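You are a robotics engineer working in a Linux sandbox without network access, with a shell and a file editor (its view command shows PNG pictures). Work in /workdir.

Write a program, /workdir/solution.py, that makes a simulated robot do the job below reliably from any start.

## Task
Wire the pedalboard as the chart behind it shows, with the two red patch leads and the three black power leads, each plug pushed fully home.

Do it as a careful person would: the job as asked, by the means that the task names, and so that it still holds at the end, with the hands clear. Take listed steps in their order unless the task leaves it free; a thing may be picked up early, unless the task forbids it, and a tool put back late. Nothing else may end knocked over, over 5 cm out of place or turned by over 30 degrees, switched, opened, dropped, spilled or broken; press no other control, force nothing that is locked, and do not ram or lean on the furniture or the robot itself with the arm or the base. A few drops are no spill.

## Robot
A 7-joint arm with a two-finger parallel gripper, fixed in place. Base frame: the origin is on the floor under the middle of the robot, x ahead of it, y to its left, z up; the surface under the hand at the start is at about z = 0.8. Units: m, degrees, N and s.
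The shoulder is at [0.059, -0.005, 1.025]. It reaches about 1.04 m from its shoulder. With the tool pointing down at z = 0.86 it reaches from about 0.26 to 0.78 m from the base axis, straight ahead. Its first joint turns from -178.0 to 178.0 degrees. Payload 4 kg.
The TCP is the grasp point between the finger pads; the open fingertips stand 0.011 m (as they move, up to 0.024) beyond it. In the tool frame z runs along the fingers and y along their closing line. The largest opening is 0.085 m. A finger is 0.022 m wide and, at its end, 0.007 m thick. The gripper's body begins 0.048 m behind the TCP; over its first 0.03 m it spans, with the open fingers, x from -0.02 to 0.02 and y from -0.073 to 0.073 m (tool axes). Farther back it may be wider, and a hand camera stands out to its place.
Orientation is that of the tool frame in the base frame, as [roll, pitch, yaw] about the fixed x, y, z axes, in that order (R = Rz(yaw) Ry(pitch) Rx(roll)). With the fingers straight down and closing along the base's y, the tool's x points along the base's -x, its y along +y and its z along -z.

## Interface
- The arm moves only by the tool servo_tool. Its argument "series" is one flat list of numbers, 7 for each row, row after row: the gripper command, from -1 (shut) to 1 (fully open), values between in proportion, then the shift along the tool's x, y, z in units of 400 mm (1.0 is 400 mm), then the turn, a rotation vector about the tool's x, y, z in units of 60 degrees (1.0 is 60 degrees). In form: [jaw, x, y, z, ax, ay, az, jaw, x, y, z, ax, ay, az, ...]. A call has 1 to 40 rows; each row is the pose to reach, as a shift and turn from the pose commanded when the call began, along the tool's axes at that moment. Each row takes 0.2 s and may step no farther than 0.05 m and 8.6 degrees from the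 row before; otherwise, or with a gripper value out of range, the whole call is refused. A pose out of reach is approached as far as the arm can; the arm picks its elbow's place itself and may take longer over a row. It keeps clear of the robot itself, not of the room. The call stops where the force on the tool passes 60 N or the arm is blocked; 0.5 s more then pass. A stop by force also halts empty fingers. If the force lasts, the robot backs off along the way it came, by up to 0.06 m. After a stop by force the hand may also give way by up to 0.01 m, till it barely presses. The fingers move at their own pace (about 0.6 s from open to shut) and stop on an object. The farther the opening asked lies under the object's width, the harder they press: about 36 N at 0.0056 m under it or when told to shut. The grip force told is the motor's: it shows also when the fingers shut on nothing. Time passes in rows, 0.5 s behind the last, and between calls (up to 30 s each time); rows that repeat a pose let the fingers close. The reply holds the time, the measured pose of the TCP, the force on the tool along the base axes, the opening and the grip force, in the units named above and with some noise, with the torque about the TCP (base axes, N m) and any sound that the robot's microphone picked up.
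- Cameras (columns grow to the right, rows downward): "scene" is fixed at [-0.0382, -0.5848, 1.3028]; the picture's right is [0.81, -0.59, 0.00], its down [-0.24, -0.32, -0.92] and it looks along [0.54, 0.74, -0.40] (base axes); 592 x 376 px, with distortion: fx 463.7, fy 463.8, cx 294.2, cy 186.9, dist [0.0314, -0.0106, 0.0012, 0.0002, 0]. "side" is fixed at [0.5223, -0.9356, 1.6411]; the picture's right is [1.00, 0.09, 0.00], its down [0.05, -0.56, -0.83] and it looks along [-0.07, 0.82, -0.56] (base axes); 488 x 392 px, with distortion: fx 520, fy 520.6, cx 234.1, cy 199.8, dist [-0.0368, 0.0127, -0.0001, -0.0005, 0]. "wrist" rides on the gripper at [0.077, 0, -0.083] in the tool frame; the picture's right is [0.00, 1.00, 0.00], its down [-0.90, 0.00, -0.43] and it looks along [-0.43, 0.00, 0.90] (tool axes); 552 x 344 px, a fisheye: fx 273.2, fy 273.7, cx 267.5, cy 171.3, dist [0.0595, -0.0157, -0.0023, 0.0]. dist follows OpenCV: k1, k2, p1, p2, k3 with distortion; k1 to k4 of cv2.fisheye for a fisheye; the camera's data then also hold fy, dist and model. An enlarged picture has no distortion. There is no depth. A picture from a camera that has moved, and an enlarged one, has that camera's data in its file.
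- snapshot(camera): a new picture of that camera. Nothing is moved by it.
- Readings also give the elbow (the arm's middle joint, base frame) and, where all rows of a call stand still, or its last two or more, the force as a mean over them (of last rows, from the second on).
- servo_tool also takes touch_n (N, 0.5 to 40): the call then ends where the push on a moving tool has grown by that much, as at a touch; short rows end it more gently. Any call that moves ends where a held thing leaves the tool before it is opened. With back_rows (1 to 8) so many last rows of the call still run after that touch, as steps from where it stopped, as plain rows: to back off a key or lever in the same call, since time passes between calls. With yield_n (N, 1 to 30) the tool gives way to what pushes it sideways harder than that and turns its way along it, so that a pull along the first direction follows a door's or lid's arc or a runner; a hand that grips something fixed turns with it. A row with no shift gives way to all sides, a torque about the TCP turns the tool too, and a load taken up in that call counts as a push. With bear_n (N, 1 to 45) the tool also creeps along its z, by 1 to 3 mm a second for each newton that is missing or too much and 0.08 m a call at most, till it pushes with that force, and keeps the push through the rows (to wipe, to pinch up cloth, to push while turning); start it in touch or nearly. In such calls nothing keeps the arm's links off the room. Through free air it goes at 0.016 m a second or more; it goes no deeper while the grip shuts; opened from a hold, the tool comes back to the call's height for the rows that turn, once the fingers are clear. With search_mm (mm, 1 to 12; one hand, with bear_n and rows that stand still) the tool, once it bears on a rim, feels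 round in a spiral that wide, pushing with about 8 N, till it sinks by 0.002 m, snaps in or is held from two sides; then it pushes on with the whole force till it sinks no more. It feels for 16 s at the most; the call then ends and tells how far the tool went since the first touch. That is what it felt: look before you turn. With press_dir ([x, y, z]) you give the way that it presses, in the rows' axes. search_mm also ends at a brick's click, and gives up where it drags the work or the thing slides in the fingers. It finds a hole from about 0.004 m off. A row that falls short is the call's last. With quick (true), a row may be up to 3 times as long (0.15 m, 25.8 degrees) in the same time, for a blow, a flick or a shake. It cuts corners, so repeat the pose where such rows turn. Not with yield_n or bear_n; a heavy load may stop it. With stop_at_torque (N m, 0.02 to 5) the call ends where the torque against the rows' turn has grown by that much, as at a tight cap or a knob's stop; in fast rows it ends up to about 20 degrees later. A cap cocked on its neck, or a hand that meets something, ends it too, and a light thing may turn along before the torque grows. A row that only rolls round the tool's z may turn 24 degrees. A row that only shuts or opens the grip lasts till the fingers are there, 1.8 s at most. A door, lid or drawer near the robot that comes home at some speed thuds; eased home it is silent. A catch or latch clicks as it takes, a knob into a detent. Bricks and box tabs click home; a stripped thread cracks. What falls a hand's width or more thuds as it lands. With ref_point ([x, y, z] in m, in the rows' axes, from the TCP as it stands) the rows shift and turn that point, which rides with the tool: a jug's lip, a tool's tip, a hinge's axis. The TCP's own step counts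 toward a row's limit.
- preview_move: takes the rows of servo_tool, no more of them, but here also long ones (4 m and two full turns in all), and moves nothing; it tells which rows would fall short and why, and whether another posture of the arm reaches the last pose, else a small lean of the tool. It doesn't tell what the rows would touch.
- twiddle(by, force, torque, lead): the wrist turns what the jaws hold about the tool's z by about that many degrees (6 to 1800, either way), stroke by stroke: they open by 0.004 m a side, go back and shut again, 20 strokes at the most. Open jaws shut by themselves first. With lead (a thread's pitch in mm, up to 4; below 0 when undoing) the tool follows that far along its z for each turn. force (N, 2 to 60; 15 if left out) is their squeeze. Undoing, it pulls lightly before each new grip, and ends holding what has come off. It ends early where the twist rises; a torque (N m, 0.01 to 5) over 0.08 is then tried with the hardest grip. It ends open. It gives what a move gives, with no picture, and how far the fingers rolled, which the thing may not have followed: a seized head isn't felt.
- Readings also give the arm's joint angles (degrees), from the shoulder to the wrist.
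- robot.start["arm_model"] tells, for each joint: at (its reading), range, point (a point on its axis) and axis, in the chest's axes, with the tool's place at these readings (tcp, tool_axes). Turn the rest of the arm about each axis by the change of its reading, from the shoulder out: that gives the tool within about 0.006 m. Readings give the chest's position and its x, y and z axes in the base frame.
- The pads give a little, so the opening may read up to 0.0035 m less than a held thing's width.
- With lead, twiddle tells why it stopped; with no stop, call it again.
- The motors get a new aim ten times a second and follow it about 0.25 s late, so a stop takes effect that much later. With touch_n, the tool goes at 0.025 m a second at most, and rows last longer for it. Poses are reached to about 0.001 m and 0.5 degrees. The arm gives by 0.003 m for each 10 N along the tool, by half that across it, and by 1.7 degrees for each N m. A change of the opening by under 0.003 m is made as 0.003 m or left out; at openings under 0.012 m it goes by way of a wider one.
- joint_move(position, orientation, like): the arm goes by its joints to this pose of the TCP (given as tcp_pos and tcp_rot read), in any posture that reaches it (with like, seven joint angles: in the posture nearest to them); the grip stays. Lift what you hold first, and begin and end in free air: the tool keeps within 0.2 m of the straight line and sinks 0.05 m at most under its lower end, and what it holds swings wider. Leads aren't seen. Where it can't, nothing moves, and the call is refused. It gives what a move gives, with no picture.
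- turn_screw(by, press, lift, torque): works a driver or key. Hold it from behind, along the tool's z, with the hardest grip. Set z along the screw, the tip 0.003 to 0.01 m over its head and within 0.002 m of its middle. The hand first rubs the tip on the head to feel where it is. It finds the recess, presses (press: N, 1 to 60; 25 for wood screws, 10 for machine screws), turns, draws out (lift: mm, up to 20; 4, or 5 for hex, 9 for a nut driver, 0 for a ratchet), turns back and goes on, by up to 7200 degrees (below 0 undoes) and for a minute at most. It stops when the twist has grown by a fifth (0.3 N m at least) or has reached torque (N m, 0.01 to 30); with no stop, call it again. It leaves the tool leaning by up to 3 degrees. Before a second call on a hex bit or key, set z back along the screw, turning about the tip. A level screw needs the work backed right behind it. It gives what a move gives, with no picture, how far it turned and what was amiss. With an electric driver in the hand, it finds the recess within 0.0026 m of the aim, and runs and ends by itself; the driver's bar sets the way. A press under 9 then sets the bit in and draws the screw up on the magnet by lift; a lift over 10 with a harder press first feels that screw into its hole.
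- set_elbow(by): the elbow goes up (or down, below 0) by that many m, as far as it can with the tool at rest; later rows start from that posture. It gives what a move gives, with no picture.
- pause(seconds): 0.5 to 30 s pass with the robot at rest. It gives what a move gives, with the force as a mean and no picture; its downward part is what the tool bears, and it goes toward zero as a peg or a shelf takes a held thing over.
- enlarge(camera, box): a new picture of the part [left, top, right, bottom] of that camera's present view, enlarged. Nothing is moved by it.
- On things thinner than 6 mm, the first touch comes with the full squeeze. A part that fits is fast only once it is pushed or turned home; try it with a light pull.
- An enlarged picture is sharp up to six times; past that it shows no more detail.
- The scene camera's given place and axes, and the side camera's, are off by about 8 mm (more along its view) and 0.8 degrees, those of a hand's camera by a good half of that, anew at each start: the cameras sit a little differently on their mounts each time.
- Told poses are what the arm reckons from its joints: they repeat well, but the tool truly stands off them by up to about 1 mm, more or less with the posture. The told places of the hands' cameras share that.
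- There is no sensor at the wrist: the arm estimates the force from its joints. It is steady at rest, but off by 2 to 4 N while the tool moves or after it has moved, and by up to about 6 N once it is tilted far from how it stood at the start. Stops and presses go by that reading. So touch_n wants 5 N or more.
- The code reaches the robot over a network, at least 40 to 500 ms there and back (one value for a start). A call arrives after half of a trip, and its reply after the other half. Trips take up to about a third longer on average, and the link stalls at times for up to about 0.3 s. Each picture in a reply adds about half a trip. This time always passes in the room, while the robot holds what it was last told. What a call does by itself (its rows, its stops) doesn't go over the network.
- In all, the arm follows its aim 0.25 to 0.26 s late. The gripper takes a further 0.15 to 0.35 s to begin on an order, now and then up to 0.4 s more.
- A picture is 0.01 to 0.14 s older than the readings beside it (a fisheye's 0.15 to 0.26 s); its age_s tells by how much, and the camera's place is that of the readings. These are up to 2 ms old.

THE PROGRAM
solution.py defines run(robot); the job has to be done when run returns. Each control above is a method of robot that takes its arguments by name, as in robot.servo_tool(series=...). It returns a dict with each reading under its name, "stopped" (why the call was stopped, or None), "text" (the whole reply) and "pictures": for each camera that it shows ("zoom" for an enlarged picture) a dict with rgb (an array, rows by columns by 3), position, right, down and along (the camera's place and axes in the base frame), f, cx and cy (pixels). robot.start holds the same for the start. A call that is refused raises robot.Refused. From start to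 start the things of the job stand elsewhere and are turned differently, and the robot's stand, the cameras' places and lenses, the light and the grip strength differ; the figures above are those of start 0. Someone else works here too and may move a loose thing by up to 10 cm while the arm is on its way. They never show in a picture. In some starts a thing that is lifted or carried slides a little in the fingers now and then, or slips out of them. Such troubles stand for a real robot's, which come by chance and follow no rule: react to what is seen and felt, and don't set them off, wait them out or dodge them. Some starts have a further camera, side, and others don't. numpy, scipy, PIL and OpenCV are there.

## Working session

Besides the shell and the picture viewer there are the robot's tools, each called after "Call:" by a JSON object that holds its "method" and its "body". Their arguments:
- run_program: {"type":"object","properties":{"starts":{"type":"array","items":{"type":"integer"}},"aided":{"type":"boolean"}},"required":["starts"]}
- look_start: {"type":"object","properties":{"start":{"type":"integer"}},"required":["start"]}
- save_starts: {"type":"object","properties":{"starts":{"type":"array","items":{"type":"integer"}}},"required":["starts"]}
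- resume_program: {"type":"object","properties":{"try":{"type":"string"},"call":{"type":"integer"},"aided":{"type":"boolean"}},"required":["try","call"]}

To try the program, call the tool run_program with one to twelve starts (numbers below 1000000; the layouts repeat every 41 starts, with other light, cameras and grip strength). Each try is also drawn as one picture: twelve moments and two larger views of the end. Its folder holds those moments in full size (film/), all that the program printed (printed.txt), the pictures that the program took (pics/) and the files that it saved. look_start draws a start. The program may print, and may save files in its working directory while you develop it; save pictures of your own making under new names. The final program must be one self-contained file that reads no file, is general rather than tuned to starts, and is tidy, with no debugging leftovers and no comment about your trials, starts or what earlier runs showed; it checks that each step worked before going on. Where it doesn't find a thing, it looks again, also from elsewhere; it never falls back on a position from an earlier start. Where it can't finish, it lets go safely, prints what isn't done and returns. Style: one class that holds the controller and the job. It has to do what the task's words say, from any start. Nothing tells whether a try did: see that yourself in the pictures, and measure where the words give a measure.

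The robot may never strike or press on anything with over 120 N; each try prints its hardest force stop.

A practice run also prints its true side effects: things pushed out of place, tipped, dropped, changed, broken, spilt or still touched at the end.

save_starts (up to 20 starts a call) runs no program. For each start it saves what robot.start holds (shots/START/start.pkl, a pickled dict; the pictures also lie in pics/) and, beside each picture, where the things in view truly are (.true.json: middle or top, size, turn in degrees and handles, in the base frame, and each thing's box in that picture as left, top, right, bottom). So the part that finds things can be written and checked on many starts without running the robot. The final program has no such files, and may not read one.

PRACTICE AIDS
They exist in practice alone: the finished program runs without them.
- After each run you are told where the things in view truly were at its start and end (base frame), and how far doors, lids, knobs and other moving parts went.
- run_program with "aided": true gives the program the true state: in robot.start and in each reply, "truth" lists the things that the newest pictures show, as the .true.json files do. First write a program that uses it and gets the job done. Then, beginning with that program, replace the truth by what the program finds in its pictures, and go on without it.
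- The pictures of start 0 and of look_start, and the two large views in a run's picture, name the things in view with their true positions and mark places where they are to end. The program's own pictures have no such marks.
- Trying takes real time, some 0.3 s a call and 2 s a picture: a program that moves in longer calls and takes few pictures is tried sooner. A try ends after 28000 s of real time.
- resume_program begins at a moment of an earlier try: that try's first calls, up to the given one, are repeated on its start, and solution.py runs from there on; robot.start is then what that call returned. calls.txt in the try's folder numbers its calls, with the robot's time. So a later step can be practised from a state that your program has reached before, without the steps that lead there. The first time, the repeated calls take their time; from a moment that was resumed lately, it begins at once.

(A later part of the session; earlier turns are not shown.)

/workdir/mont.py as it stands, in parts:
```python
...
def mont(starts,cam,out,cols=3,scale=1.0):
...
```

Call:
{"method": "resume_program", "body": {"try": "008_start0", "call": 15, "aided": true}}

```text
start 0: the program ran to its end; ended at 76 s after 24 calls; force stops 0; side effects: patch lead a is still touched; picture: runs/011_start0/film.png
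truly, at the start (base frame, m): red patch lead middle [0.482, 0.27, 0.803]; patch plug middle [0.47, 0.152, 0.807], turned 105.0 degrees; patch plug middle [0.518, 0.156, 0.807], turned 175.0 degrees; red patch lead middle [0.461, -0.103, 0.804]; patch plug middle [0.438, 0.015, 0.807], turned 178.0 degrees; patch plug middle [0.486, 0.014, 0.807], turned 179.0 degrees; black power lead middle [0.339, 0.38, 0.802]; power plug middle [0.338, 0.268, 0.805], turned -179.0 degrees; power plug middle [0.384, 0.278, 0.805], turned 107.0 degrees; black power lead middle [0.404, 0.05, 0.802]; power plug middle [0.378, 0.157, 0.805], turned 176.0 degrees; power plug middle [0.426, 0.16, 0.805], turned 14.0 degrees; black power lead middle [0.43, -0.216, 0.802]; power plug middle [0.414, -0.105, 0.805], turned 166.0 degrees; power plug middle [0.462, -0.109, 0.805], turned 5.0 degrees; pedalboard middle [0.619, 0.053, 0.845], turned -91.0 degrees
truly, at the end (base frame, m): red patch lead middle [0.421, 0.196, 0.833]; patch plug middle [0.546, 0.161, 0.892], turned 77.0 degrees; patch plug middle [0.465, 0.337, 0.807], turned 152.0 degrees; red patch lead middle [0.461, -0.103, 0.804]; patch plug middle [0.438, 0.015, 0.807], turned 178.0 degrees; patch plug middle [0.486, 0.014, 0.807], turned 179.0 degrees; black power lead middle [0.352, 0.356, 0.802]; power plug middle [0.336, 0.258, 0.806], turned -175.0 degrees; power plug middle [0.369, 0.239, 0.806], turned 95.0 degrees; black power lead middle [0.404, 0.05, 0.802]; power plug middle [0.378, 0.157, 0.806], turned 175.0 degrees; power plug middle [0.426, 0.16, 0.805], turned 14.0 degrees; black power lead middle [0.43, -0.216, 0.802]; power plug middle [0.414, -0.105, 0.805], turned 166.0 degrees; power plug middle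 [0.462, -0.109, 0.805], turned 5.0 degrees; pedalboard middle [0.619, 0.053, 0.845], turned -91.0 degrees
 39.8, -55.0, 52.7, -148.0, -100.0, -54.8] elbow=[0.321, 0.0481, 1.351] stopped=None {"joints allow a turn about the tool's z of": [130.0, -240.0]}
   PL [('patch', [0.511, 0.3, 1.081], 90), ('patch', [0.454, 0.35, 0.827], 41)]
move [0.5  0.35 1.2 ] time=66.7 tcp_pos=[0.4996, 0.337, 1.1742] tcp_rot=[-179.7, 0.2, 179.3] force=[1.1, 0.3, -0.8] moment=[0.11, 0.03, 0.01] opening=0.014 gripper_force=35.7 joint angles=[30.1, 42.9, -37.4, 23.1, -151.9, -117.6, -46.2] elbow=[0.3091, 0.1361, 1.3361] stopped=None {'out of reach, approached as far as the arm can': 'row 4 (row 4: joint 6 at its end (1 is at the shoulder); short by 0.007 m and 0.0 degrees)', "joints allow a turn about the tool's z of": [130.0, -220.0]}
   PL [('patch', [0.51, 0.337, 1.156], 90), ('patch', [0.415, 0.361, 0.835], 9)]
move [0.5  0.35 1.08] time=68.5 tcp_pos=[0.5007, 0.3494, 1.0786] tcp_rot=[-180.0, -0.1, 178.6] force=[-0.8, 0.5, 1.9] moment=[0.03, -0.33, 0.13] opening=0.014 gripper_force=35.6 joint angles=[23.0, 41.0, -40.3, 48.3, -154.7, -97.4, -53.5] elbow=[0.3142, 0.1, 1.345] stopped=None {"joints allow a turn about the tool's z of": [130.0, -240.0]}
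   PL [('patch', [0.511, 0.35, 1.06], 90), ('patch', [0.435, 0.38, 0.828], 38)]
move [0.5  0.25 0.98] time=70.7 tcp_pos=[0.5002, 0.2508, 0.9807] tcp_rot=[179.9, 0.1, 179.0] force=[-0.3, -0.5, 1.3] moment=[0.21, -0.04, -0.02] opening=0.014 gripper_force=35.5 joint angles=[6.5, 35.5, -40.9, 78.1, -156.8, -74.7, -49.1] elbow=[0.3, 0.0197, 1.37] stopped=None {"joints allow a turn about the tool's z of": [140.0, -250.0]}
   PL [('patch', [0.511, 0.251, 0.963], 90), ('patch', [0.467, 0.38, 0.808], 82)]
move [0.5  0.16 0.89] time=73.7 tcp_pos=[0.5001, 0.1598, 0.8896] tcp_rot=[-180.0, 0.1, 179.0] force=[0.0, 1.7, 2.0] moment=[-0.16, 0.11, 0.15] opening=0.014 gripper_force=36.3 joint angles=[-4.8, 36.9, -39.3, 94.8, -153.3, -57.9, -44.3] elbow=[0.3079, -0.028, 1.3641] stopped=None {"joints allow a turn about the tool's z of": [150.0, -250.0]}
   PL [('patch', [0.512, 0.16, 0.871], 90), ('patch', [0.466, 0.356, 0.807], 90)]
move [0.535 0.16  0.91 ] time=76.0 tcp_pos=[0.5348, 0.1604, 0.9106] tcp_rot=[-180.0, -0.2, 179.1] force=[0.3, 0.5, -0.1] moment=[-0.06, -0.09, 0.28] opening=0.014 gripper_force=35.7 joint angles=[-4.5, 39.2, -39.4, 86.0, -153.7, -64.5, -41.0] elbow=[0.3208, -0.0269, 1.353] stopped=None {"joints allow a turn about the tool's z of": [150.0, -250.0]}
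   PL [('patch', [0.546, 0.161, 0.892], 90), ('patch', [0.465, 0.337, 0.807], 90)]
```

```bash
cd /workdir; ls; cat devbase.py; cat runs/011_start0/printed.txt | head -80
```

```text
ba0.py
devbase.py
grid.py
kin.py
mont.py
pics
ring.py
runs
shots
show.sh
showp.py
solution.py
start0
tmp
vis.py
import numpy as np, pickle, time, cv2
from scipy.spatial.transform import Rotation as Rot

def pose(r):
    return np.array(r['tcp_pos']), Rot.from_euler('xyz', r['tcp_rot'], degrees=True).as_matrix()

def toolR(yaw, tilt=0.0):
    R0=np.array([[-1,0,0],[0,1,0],[0,0,-1.]])
    return Rot.from_euler('z',yaw,degrees=True).as_matrix()@Rot.from_euler('y',-tilt,degrees=True).as_matrix()@R0
def brief(r):
    return ' '.join(f"{k}={r.get(k)}" for k in ('time','tcp_pos','tcp_rot','force','moment','opening','gripper_force','joint angles','elbow','stopped'))+' '+str({k:v for k,v in r.items() if k not in ('time','tcp_pos','tcp_rot','force','moment','opening','gripper_force','joint angles','elbow','stopped','text','truth','pictures','chest position','chest axes','arm_model')})
class C:
    def __init__(s,robot):
        s.robot=robot; s.last=robot.start; s.p,s.R=pose(robot.start); s.g=1.0; s.n=0
    def move(s,p,R,g=None,step=0.04,astep=8.0,hold=0,**kw):
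        if g is not None: s.g=g
        s.p,s.R=pose(s.last)
        d=s.R.T@(np.array(p)-s.p); rv=Rot.from_matrix(s.R.T@R).as_rotvec(degrees=True)
        n=max(1,int(np.ceil(max(np.linalg.norm(d)/step,np.linalg.norm(rv)/astep))))
        rows=[]
        for i in list(range(1,n+1))+[n]*hold:
            rows+= [s.g]+list(d*i/n/0.4)+list(rv*i/n/60)
        r=s.robot.servo_tool(series=[float(x) for x in rows],**kw)
        print('move',np.round(p,4),brief(r))
        s.p,s.R=np.array(p,float),R; s.last=r
        if r['stopped'] or kw: s.p,s.R=pose(r); print(r['text'])
        return r
    def jm(s,p,R,like):
        try:
            r=s.robot.joint_move(position=[float(x) for x in p],orientation=[float(x) for x in Rot.from_matrix(R).as_euler('xyz',degrees=True)],like=[float(x) for x in like])
        except s.robot.Refused as e:
            print('refused',e); return None
        print('jm',brief(r)); s.p,s.R=np.array(p,float),R; s.last=r
        return r
    def save(s,r,name):
        pickle.dump(r,open(name+'.pkl','wb'))
    def snap(s,name,cam='wrist',box=None):
        if box is None: r=s.robot.snapshot(camera=cam)
        else: r=s.robot.enlarge(camera=cam,box=box)
        r=dict(r); r['reading']={k:v for k,v in s.last.items() if k not in('pictures',)}; r['cmd']=(s.p,s.R); s.save(r,name); return r
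def fk(st,q):
    m=st['arm_model']; R=np.eye(3); t=np.zeros(3); c=np.array(st['chest position'])
    for a,p,q0,qi in zip(m['axis'],m['point'],m['at'],q):
        a=np.array(a)/np.linalg.norm(a);p=np.array(p)
        Ri=Rot.from_rotvec(a*np.radians(qi-q0)).as_matrix()
        t=t+R@(p-Ri@p); R=R@Ri
    return R@np.array(m['tcp'])+t+c, R@np.array(m['tool_axes']).T
def jq(c,q):
    p,R=fk(c.robot.start,q); print('target',q,p.round(3),R[:,2].round(2))
    return c.jm(p,R,q)
move [0.48 0.16 0.89] time=32.4 tcp_pos=[0.4794, 0.1598, 0.8908] tcp_rot=[-179.9, 0.1, 179.1] force=[0.7, 0.5, 0.1] moment=[-0.08, 0.03, -0.04] opening=0.014 gripper_force=35.4 joint angles=[-12.9, 40.6, -54.8, 98.3, -142.6, -61.3, -55.3] elbow=[0.3212, -0.0679, 1.3481] stopped=None {"joints allow a turn about the tool's z of": [150.0, -260.0]}
   PL [('patch', [0.491, 0.16, 0.872], 90), ('patch', [0.522, 0.164, 0.807], 90)]
move [0.48 0.36 0.89] time=35.2 tcp_pos=[0.4808, 0.361, 0.8888] tcp_rot=[-179.8, 0.0, 179.1] force=[0.0, -0.2, 1.1] moment=[0.02, -0.28, 0.15] opening=0.014 gripper_force=36.1 joint angles=[16.3, 50.7, -50.0, 75.2, -141.2, -71.6, -68.6] elbow=[0.3721, 0.083, 1.2951] stopped=None {"joints allow a turn about the tool's z of": [130.0, -260.0]}
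   PL [('patch', [0.491, 0.362, 0.871], 90), ('patch', [0.465, 0.29, 0.807], 90)]
move [0.5  0.16 0.89] time=38.0 tcp_pos=[0.4994, 0.1588, 0.8898] tcp_rot=[179.7, -0.2, 179.1] force=[-0.3, 1.2, -0.4] moment=[-0.17, 0.03, 0.16] opening=0.014 gripper_force=35.8 joint angles=[-12.5, 42.4, -53.8, 94.6, -142.7, -62.7, -53.0] elbow=[0.3319, -0.068, 1.3391] stopped=None {"joints allow a turn about the tool's z of": [150.0, -250.0]}
   PL [('patch', [0.511, 0.16, 0.871], 90), ('patch', [0.507, 0.282, 0.807], 90)]
move [0.535 0.16  0.91 ] time=39.4 tcp_pos=[0.5341, 0.1605, 0.9093] tcp_rot=[-179.9, 0.1, 179.1] force=[-1.1, 1.0, 0.5] moment=[-0.3, -0.37, -0.11] opening=0.014 gripper_force=35.8 joint angles=[-11.4, 44.7, -54.7, 86.2, -141.9, -69.0, -50.2] elbow=[0.345, -0.066, 1.3281] stopped=None {"joints allow a turn about the tool's z of": [150.0, -250.0]}
   PL [('patch', [0.546, 0.161, 0.891], 90), ('patch', [0.507, 0.284, 0.807], 90)]
   PL [('patch', [0.546, 0.161, 0.891], 90), ('patch', [0.507, 0.284, 0.807], 90)]
move [0.5  0.25 1.  ] time=62.7 tcp_pos=[0.5009, 0.2503, 1.0006] tcp_rot=[179.9, 0.0, 178.8] force=[-0.7, 0.0, 0.9] moment=[0.04, -0.22, 0.18] opening=0.014 gripper_force=35.9 joint angles=[0.3, 39.7, -56.4, 75.1, -147.5, -81.7, -55.8] elbow=[0.3251, -0.007, 1.352] stopped=None {"joints allow a turn about the tool's z of": [140.0, -250.0]}
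   PL [('patch', [0.512, 0.251, 0.982], 90), ('patch', [0.51, 0.301, 0.809], 80)]
move [0.5 0.3 1.1] time=64.7 tcp_pos=[0.5001, 0.3002, 1.1] tcp_rot=[179.8, -0.1, 178.8] force=[-0.6, 0.6, -0.9] moment=[-0.02, -0.2, 0.02] opening=0.014 gripper_force=36.0 joint angles=[12.1, 39.8, -55.0, 52.7, -148.0, -100.0, -54.8] elbow=[0.321, 0.0481, 1.351] stopped=None {"joints allow a turn about the tool's z of": [130.0, -240.0]}
   PL [('patch', [0.511, 0.3, 1.081], 90), ('patch', [0.454, 0.35, 0.827], 41)]
move [0.5  0.35 1.2 ] time=66.7 tcp_pos=[0.4996, 0.337, 1.1742] tcp_rot=[-179.7, 0.2, 179.3] force=[1.1, 0.3, -0.8] moment=[0.11, 0.03, 0.01] opening=0.014 gripper_force=35.7 joint angles=[30.1, 42.9, -37.4, 23.1, -151.9, -117.6, -46.2] elbow=[0.3091, 0.1361, 1.3361] stopped=None {'out of reach, approached as far as the arm can': 'row 4 (row 4: joint 6 at its end (1 is at the shoulder); short by 0.007 m and 0.0 degrees)', "joints allow a turn about the tool's z of": [130.0, -220.0]}
   PL [('patch', [0.51, 0.337, 1.156], 90), ('patch', [0.415, 0.361, 0.835], 9)]
move [0.5  0.35 1.08] time=68.5 tcp_pos=[0.5007, 0.3494, 1.0786] tcp_rot=[-180.0, -0.1, 178.6] force=[-0.8, 0.5, 1.9] moment=[0.03, -0.33, 0.13] opening=0.014 gripper_force=35.6 joint angles=[23.0, 41.0, -40.3, 48.3, -154.7, -97.4, -53.5] elbow=[0.3142, 0.1, 1.345] stopped=None {"joints allow a turn about the tool's z of": [130.0, -240.0]}
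   PL [('patch', [0.511, 0.35, 1.06], 90), ('patch', [0.435, 0.38, 0.828], 38)]
move [0.5  0.25 0.98] time=70.7 tcp_pos=[0.5002, 0.2508, 0.9807] tcp_rot=[179.9, 0.1, 179.0] force=[-0.3, -0.5, 1.3] moment=[0.21, -0.04, -0.02] opening=0.014 gripper_force=35.5 joint angles=[6.5, 35.5, -40.9, 78.1, -156.8, -74.7, -49.1] elbow=[0.3, 0.0197, 1.37] stopped=None {"joints allow a turn about the tool's z of": [140.0, -250.0]}
   PL [('patch', [0.511, 0.251, 0.963], 90), ('patch', [0.467, 0.38, 0.808], 82)]
move [0.5  0.16 0.89] time=73.7 tcp_pos=[0.5001, 0.1598, 0.8896] tcp_rot=[-180.0, 0.1, 179.0] force=[0.0, 1.7, 2.0] moment=[-0.16, 0.11, 0.15] opening=0.014 gripper_force=36.3 joint angles=[-4.8, 36.9, -39.3, 94.8, -153.3, -57.9, -44.3] elbow=[0.3079, -0.028, 1.3641] stopped=None {"joints allow a turn about the tool's z of": [150.0, -250.0]}
   PL [('patch', [0.512, 0.16, 0.871], 90), ('patch', [0.466, 0.356, 0.807], 90)]
move [0.535 0.16  0.91 ] time=76.0 tcp_pos=[0.5348, 0.1604, 0.9106] tcp_rot=[-180.0, -0.2, 179.1] force=[0.3, 0.5, -0.1] moment=[-0.06, -0.09, 0.28] opening=0.014 gripper_force=35.7 joint angles=[-4.5, 39.2, -39.4, 86.0, -153.7, -64.5, -41.0] elbow=[0.3208, -0.0269, 1.353] stopped=None {"joints allow a turn about the tool's z of": [150.0, -250.0]}
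   PL [('patch', [0.546, 0.161, 0.892], 90), ('patch', [0.465, 0.337, 0.807], 90)]
```

```bash
cd /workdir; cat vis.py ring.py kin.py; cat ba0.py; cat showp.py grid.py show.sh
```

```text
import numpy as np,cv2,pickle
from scipy.spatial.transform import Rotation as Rot
def load(f):
    r=pickle.load(open(f,'rb')); return list(r['pictures'].values())[0]
def project(c,P):
    P=np.asarray(P,float)
    d=P-np.asarray(c['position']); x=d@np.asarray(c['right']);y=d@np.asarray(c['down']);z=d@np.asarray(c['along'])
    fy=c.get('fy',c['f'])
    if c.get('model')=='fisheye':
        r=np.hypot(x,y)+1e-12; t=np.arctan2(r,z); k=c['dist']; t2=t*t
        s=t*(1+t2*(k[0]+t2*(k[1]+t2*(k[2]+t2*k[3]))))/r
        a,b=x*s,y*s
    else:
        a,b=x/z,y/z
        if 'dist' in c:
            k1,k2,p1,p2,k3=c['dist']; r2=a*a+b*b; s=1+r2*(k1+r2*(k2+r2*k3))
            a,b=a*s+2*p1*a*b+p2*(r2+2*a*a), b*s+p1*(r2+2*b*b)+2*p2*a*b
    return np.stack([c['f']*a+c['cx'],fy*b+c['cy']],-1)
def rect(c,o,u,v,nu,nv):
    g=np.asarray(o)+np.arange(nu)[None,:,None]*np.asarray(u)+np.arange(nv)[:,None,None]*np.asarray(v)
    m=project(c,g).astype(np.float32)
    return cv2.remap(c['rgb'],m[...,0],m[...,1],cv2.INTER_LINEAR)
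def ray(c,px):
    d=np.asarray(c['right'])*(px[0]-c['cx'])/c['f']+np.asarray(c['down'])*(px[1]-c['cy'])/c['f']+np.asarray(c['along'])
    return np.asarray(c['position']),d/np.linalg.norm(d)
from vis import *
def ring_score(img,r):
    g=cv2.GaussianBlur(np.log(img.astype(np.float32).mean(2)+10),(0,0),1.2)
    gx=cv2.Sobel(g,cv2.CV_32F,1,0)/8;gy=cv2.Sobel(g,cv2.CV_32F,0,1)/8
    m=np.hypot(gx,gy); w=1/(m+0.02)
    n=int(r+4); y,x=np.mgrid[-n:n+1,-n:n+1].astype(np.float32); d=np.hypot(x,y)+1e-6
    k=np.exp(-(d-r)**2/2/1.0**2); k/=k.sum()
    return cv2.filter2D(gx*w,-1,k*x/d)+cv2.filter2D(gy*w,-1,k*y/d)
def peak(s):
    j,i=np.unravel_index(np.argmax(s[1:-1,1:-1]),(s.shape[0]-2,s.shape[1]-2)); j+=1;i+=1
    dx=0.5*(s[j,i-1]-s[j,i+1])/(s[j,i-1]-2*s[j,i]+s[j,i+1]); dy=0.5*(s[j-1,i]-s[j+1,i])/(s[j-1,i]-2*s[j,i]+s[j+1,i])
    return i+dx,j+dy,s[j,i]
import numpy as np,pickle
from scipy.spatial.transform import Rotation as Rot
from scipy.optimize import least_squares
def toolR(yaw, tilt=0.0):
    R0=np.array([[-1,0,0],[0,1,0],[0,0,-1.]])
    return Rot.from_euler('z',yaw,degrees=True).as_matrix()@Rot.from_euler('y',-tilt,degrees=True).as_matrix()@R0
class Arm:
    def __init__(s,st):
        m=st['arm_model']; s.m=m; s.c=np.array(st['chest position'])
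    def fk(s,q):
        m=s.m; R=np.eye(3); t=np.zeros(3); pts=[]
        for a,p,q0,qi in zip(m['axis'],m['point'],m['at'],q):
            a=np.array(a)/np.linalg.norm(a);p=np.array(p)
            pts.append(R@p+t+s.c)
            Ri=Rot.from_rotvec(a*np.radians(qi-q0)).as_matrix()
            t=t+R@(p-Ri@p); R=R@Ri
        return R@np.array(m['tcp'])+t+s.c, R@np.array(m['tool_axes']).T, pts
    def ik(s,p,R,q0,fix=None):
        def f(q):
            a,b,_=s.fk(q)
            e=np.r_[(a-p)*1000,Rot.from_matrix(b@R.T).as_rotvec()*300,(q-q0)*0.002]
            if fix: e=np.r_[e,q[fix[0]]-fix[1]]
            return e
        r=least_squares(f,np.array(q0,float)); return r.x,np.linalg.norm(r.fun[:6])
if __name__=='__main__':
    np.set_printoptions(precision=3,suppress=True)
    st=pickle.load(open('shots/0/start.pkl','rb')); A=Arm(st)
    print(A.fk([74.9, 40.1, 63.0, 104.3, -42.1, 42.0, -175.7])[:2])
    for p in [(0.55,0.25,0.86),(0.55,-0.2,0.86),(0.33,0,0.825),(0.7,0.2,0.86),(0.75,0.1,0.86),(0.3,0,1.15),(0.45,0,1.05)]:
        for tilt in (0,20,40):
            q,e=A.ik(np.array(p),toolR(0,tilt),[0,20,0,90,160,-70,0],fix=(4,160))
            print(p,tilt,q.round(0),round(e,2),A.fk(q)[2][3])
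    import json,glob
    for s in range(40):
        d=pickle.load(open(f'shots/{s}/start.pkl','rb')); print(s,d['joint angles'])
from ring import *
from scipy.optimize import least_squares
np.set_printoptions(precision=4,suppress=True,linewidth=200)
obs=[];cams=[]
ys=[[0.283,0.251,0.219],[0.159,0.127,0.094],[0.025,-0.011,-0.048],[-0.112,-0.145,-0.178]]
res=0.00015
for k in range(4):
  for j in range(5):
    r=pickle.load(open(f'runs/006_start0/z{k}{j}.pkl','rb'));c=r['pictures']['zoom']
    cams.append(c)
    Rt=Rot.from_euler('xyz',r['reading']['tcp_rot'],degrees=True).as_matrix()
    if j==0: print('cam in tool',Rt.T@(c['position']-r['reading']['tcp_pos']),Rt.T@c['along'],Rt.T@c['right'],c['f'],c['rgb'].shape)
    for i in range(3):
        rad=0.0033 if (i==1 or k==2) else 0.0037
        o=np.array([0.562,ys[k][i]+0.015,0.845+0.012]);u=np.array([0,-res,0]);v=np.array([0,0,-res])
        im=rect(c,o,u,v,200,160)
        s=ring_score(im,rad/res); x,y,sc=peak(s)
        P=o+x*u+y*v
        best=max((ring_score(im,rr/res)[int(round(y)),int(round(x))],rr) for rr in np.arange(0.0028,0.0045,0.0001))
        px=project(c,P)
        ok=sc>0.3 and 15<px[0]<c['rgb'].shape[1]-15
        print(k,j,i,P,round(sc,2),np.round(best,4),ok)
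        if ok: obs.append((len(cams)-1,k*3+i,px))
def cor(c,x):
    c=dict(c);R=np.stack([c['right'],c['down'],c['along']],1)
    c['position']=c['position']+R@x[:3]; R=R@Rot.from_rotvec(x[3:6]).as_matrix()
    c['right'],c['down'],c['along']=R.T
    return c
def f(x):
    P=x[6:].reshape(12,3); cc=[cor(c,x) for c in cams]
    return np.concatenate([project(cc[a],P[b])-px for a,b,px in obs])
x0=np.r_[np.zeros(6),np.array([[0.562,y,0.845] for yy in ys for y in yy]).ravel()]
r=least_squares(f,x0,loss='soft_l1',f_scale=1.0)
print(r.x[:3],np.degrees(r.x[3:6]));P=r.x[6:].reshape(12,3);print(P);print(np.diff(P[:,1]),np.std(r.fun));
for (a,b,_),e in zip(obs,r.fun.reshape(-1,2)): print(a,b,e.round(1),end='; ')
J=r.jac;print(np.sqrt(np.diag(np.linalg.inv(J.T@J)))[:9])
print(np.polyfit(P[:,1],P[:,0],1))
pickle.dump(r.x,open('tmp/ba0.pkl','wb'))
import sys,pickle,cv2
from grid import grid
d=sys.argv[1];cols=int(sys.argv[2]);sc=float(sys.argv[3]);ns=sys.argv[4:]
def im(n):
    r=pickle.load(open(f'{d}/{n}.pkl','rb')); i=list(r['pictures'].values())[0]['rgb'][:,:,::-1]
    return cv2.resize(i,None,fx=sc,fy=sc,interpolation=cv2.INTER_CUBIC if sc>=1 else cv2.INTER_AREA)
grid([im(n) for n in ns],'tmp/a.png',cols,ns)
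import sys,cv2,numpy as np
def grid(ims,out,cols=2,labels=None):
    H=max(i.shape[0] for i in ims);W=max(i.shape[1] for i in ims)
    rows=(len(ims)+cols-1)//cols
    M=np.zeros((rows*H,cols*W,3),np.uint8)
    for k,i in enumerate(ims):
        i=i.copy()
        if i.ndim==2: i=cv2.cvtColor(i,cv2.COLOR_GRAY2BGR)
        if labels: cv2.putText(i,str(labels[k]),(3,14),0,0.45,(0,255,255),1)
        M[k//cols*H:k//cols*H+i.shape[0],k%cols*W:k%cols*W+i.shape[1]]=i
    cv2.imwrite(out,M)
if __name__=='__main__':
    out=sys.argv[1];cols=int(sys.argv[2]);sc=float(sys.argv[3])
    fs=sys.argv[4:]
    grid([cv2.resize(cv2.imread(f),None,fx=sc,fy=sc,interpolation=cv2.INTER_CUBIC if sc>1 else cv2.INTER_AREA) for f in fs],out,cols,[f.split('/')[-1] for f in fs])
#!/bin/bash
grep -v "^[a-su-z][a-z_ ']*:\|^tcp\|^time\|^chest\|^joint" $1/printed.txt | sed 's/ joint angles=.*stopped=/ stopped=/; s/"joints allow[^]]*\]//' | cut -c1-${2:-330}
```

View /workdir/start0/pics/000_scene.png

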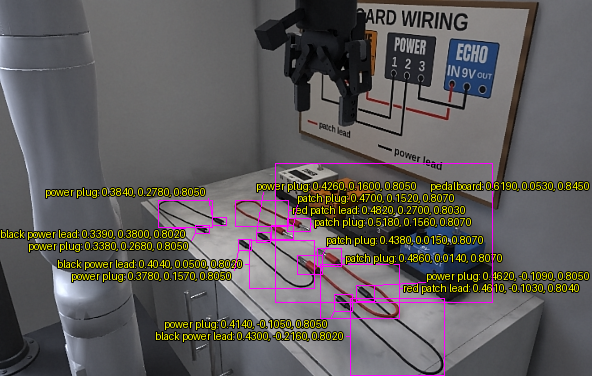

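```bash
cd /workdir; python3 showp.py runs/011_start0 3 0.8 s0 s1 s2 s3 s4 s5 s6 s7 s8 s9 s10 s11; cat mont.py; ls shots/1 shots/1/*; cat shots/1/*wrist*.true.json | head -60
```

```text
import pickle,sys,numpy as np,cv2
def mont(starts,cam,out,cols=3,scale=1.0):
    ims=[]
    for s in starts:
        d=pickle.load(open(f'shots/{s}/start.pkl','rb'))
        if cam not in d['pictures']: continue
        im=d['pictures'][cam]['rgb'][:,:,::-1].copy()
        if scale!=1: im=cv2.resize(im,None,fx=scale,fy=scale,interpolation=cv2.INTER_CUBIC)
        cv2.putText(im,str(s),(5,20),0,0.7,(0,255,255),2)
        ims.append(im)
    H=max(i.shape[0] for i in ims);W=max(i.shape[1] for i in ims)
    rows=(len(ims)+cols-1)//cols
    M=np.zeros((rows*H,cols*W,3),np.uint8)
    for k,i in enumerate(ims):
        M[k//cols*H:k//cols*H+i.shape[0],k%cols*W:k%cols*W+i.shape[1]]=i
    cv2.imwrite(out,M)
if __name__=='__main__':
    mont(range(0,9),'scene','tmp/m_scene.png')
    mont(range(0,9),'wrist','tmp/m_wrist.png')
shots/1/start.pkl

shots/1:
pics
start.pkl

shots/1/pics:
000_scene.json
000_scene.png
000_scene.true.json
000_side.json
000_side.png
000_side.true.json
000_wrist.json
000_wrist.png
000_wrist.true.jsoncat: 'shots/1/*wrist*.true.json': No such file or directory
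```

View /workdir/tmp/a.png

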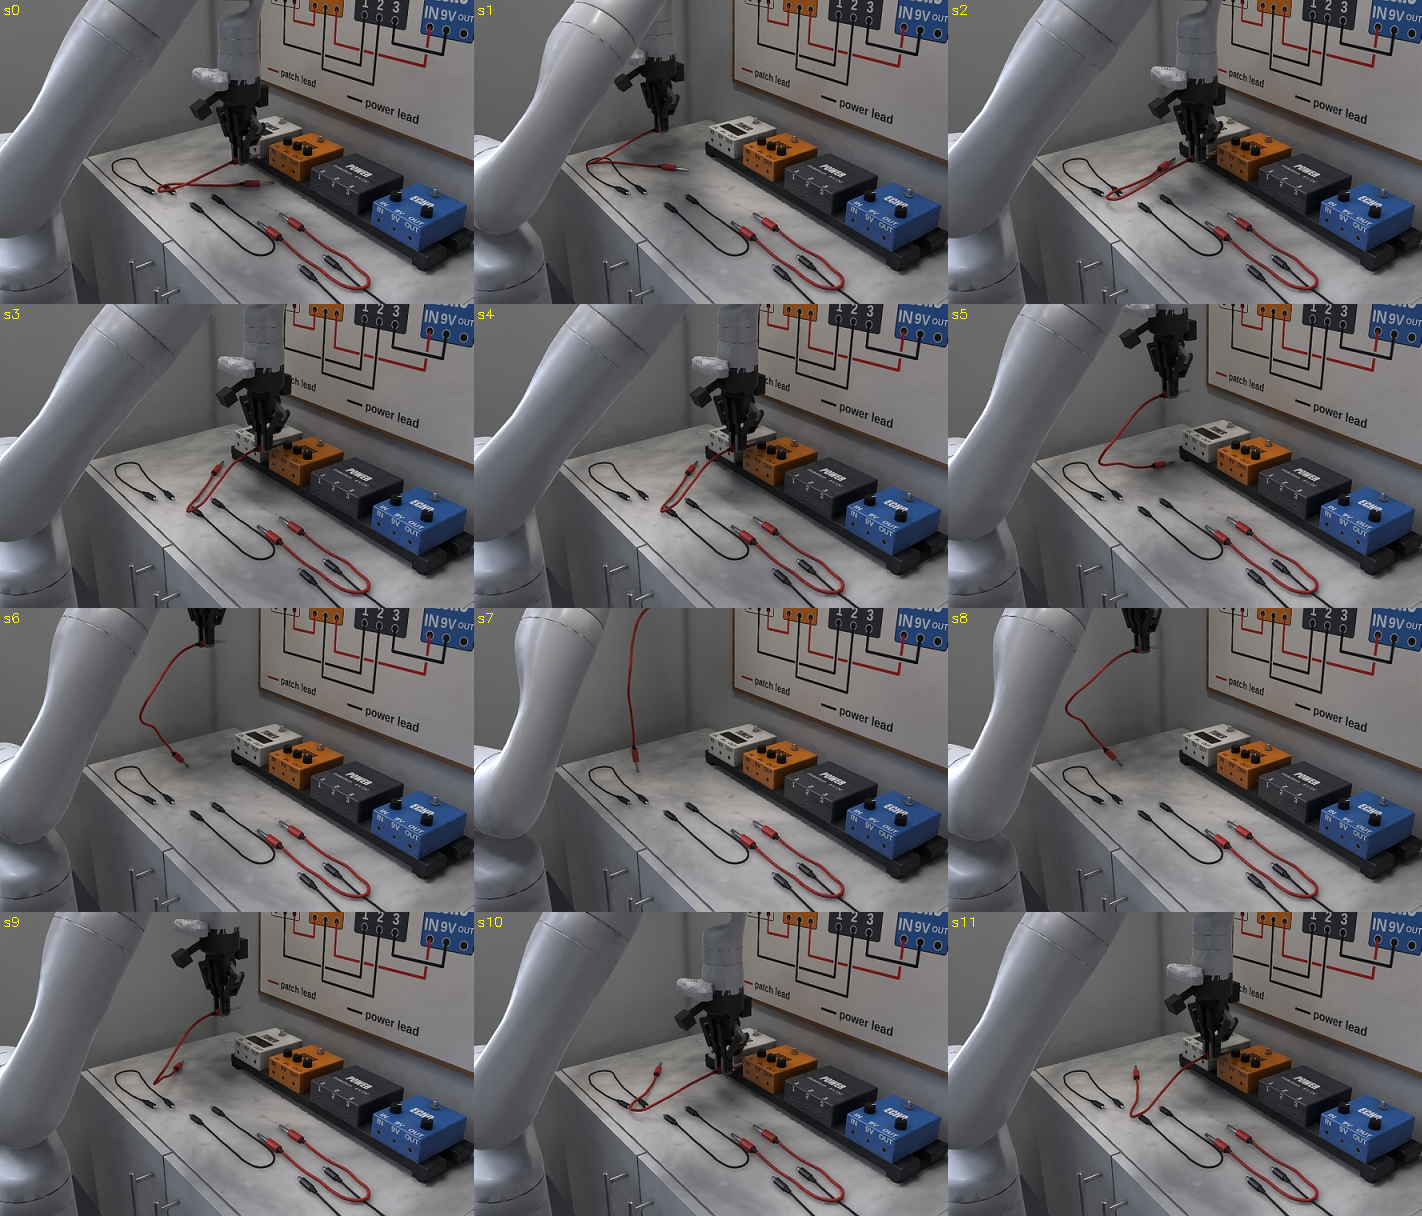

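```bash
cd /workdir; python3 -c "
from mont import *
mont(range(0,20),'scene','tmp/m1.png',4,0.62)
mont(range(20,40),'scene','tmp/m2.png',4,0.62)
"
```

```text
(no output)
```

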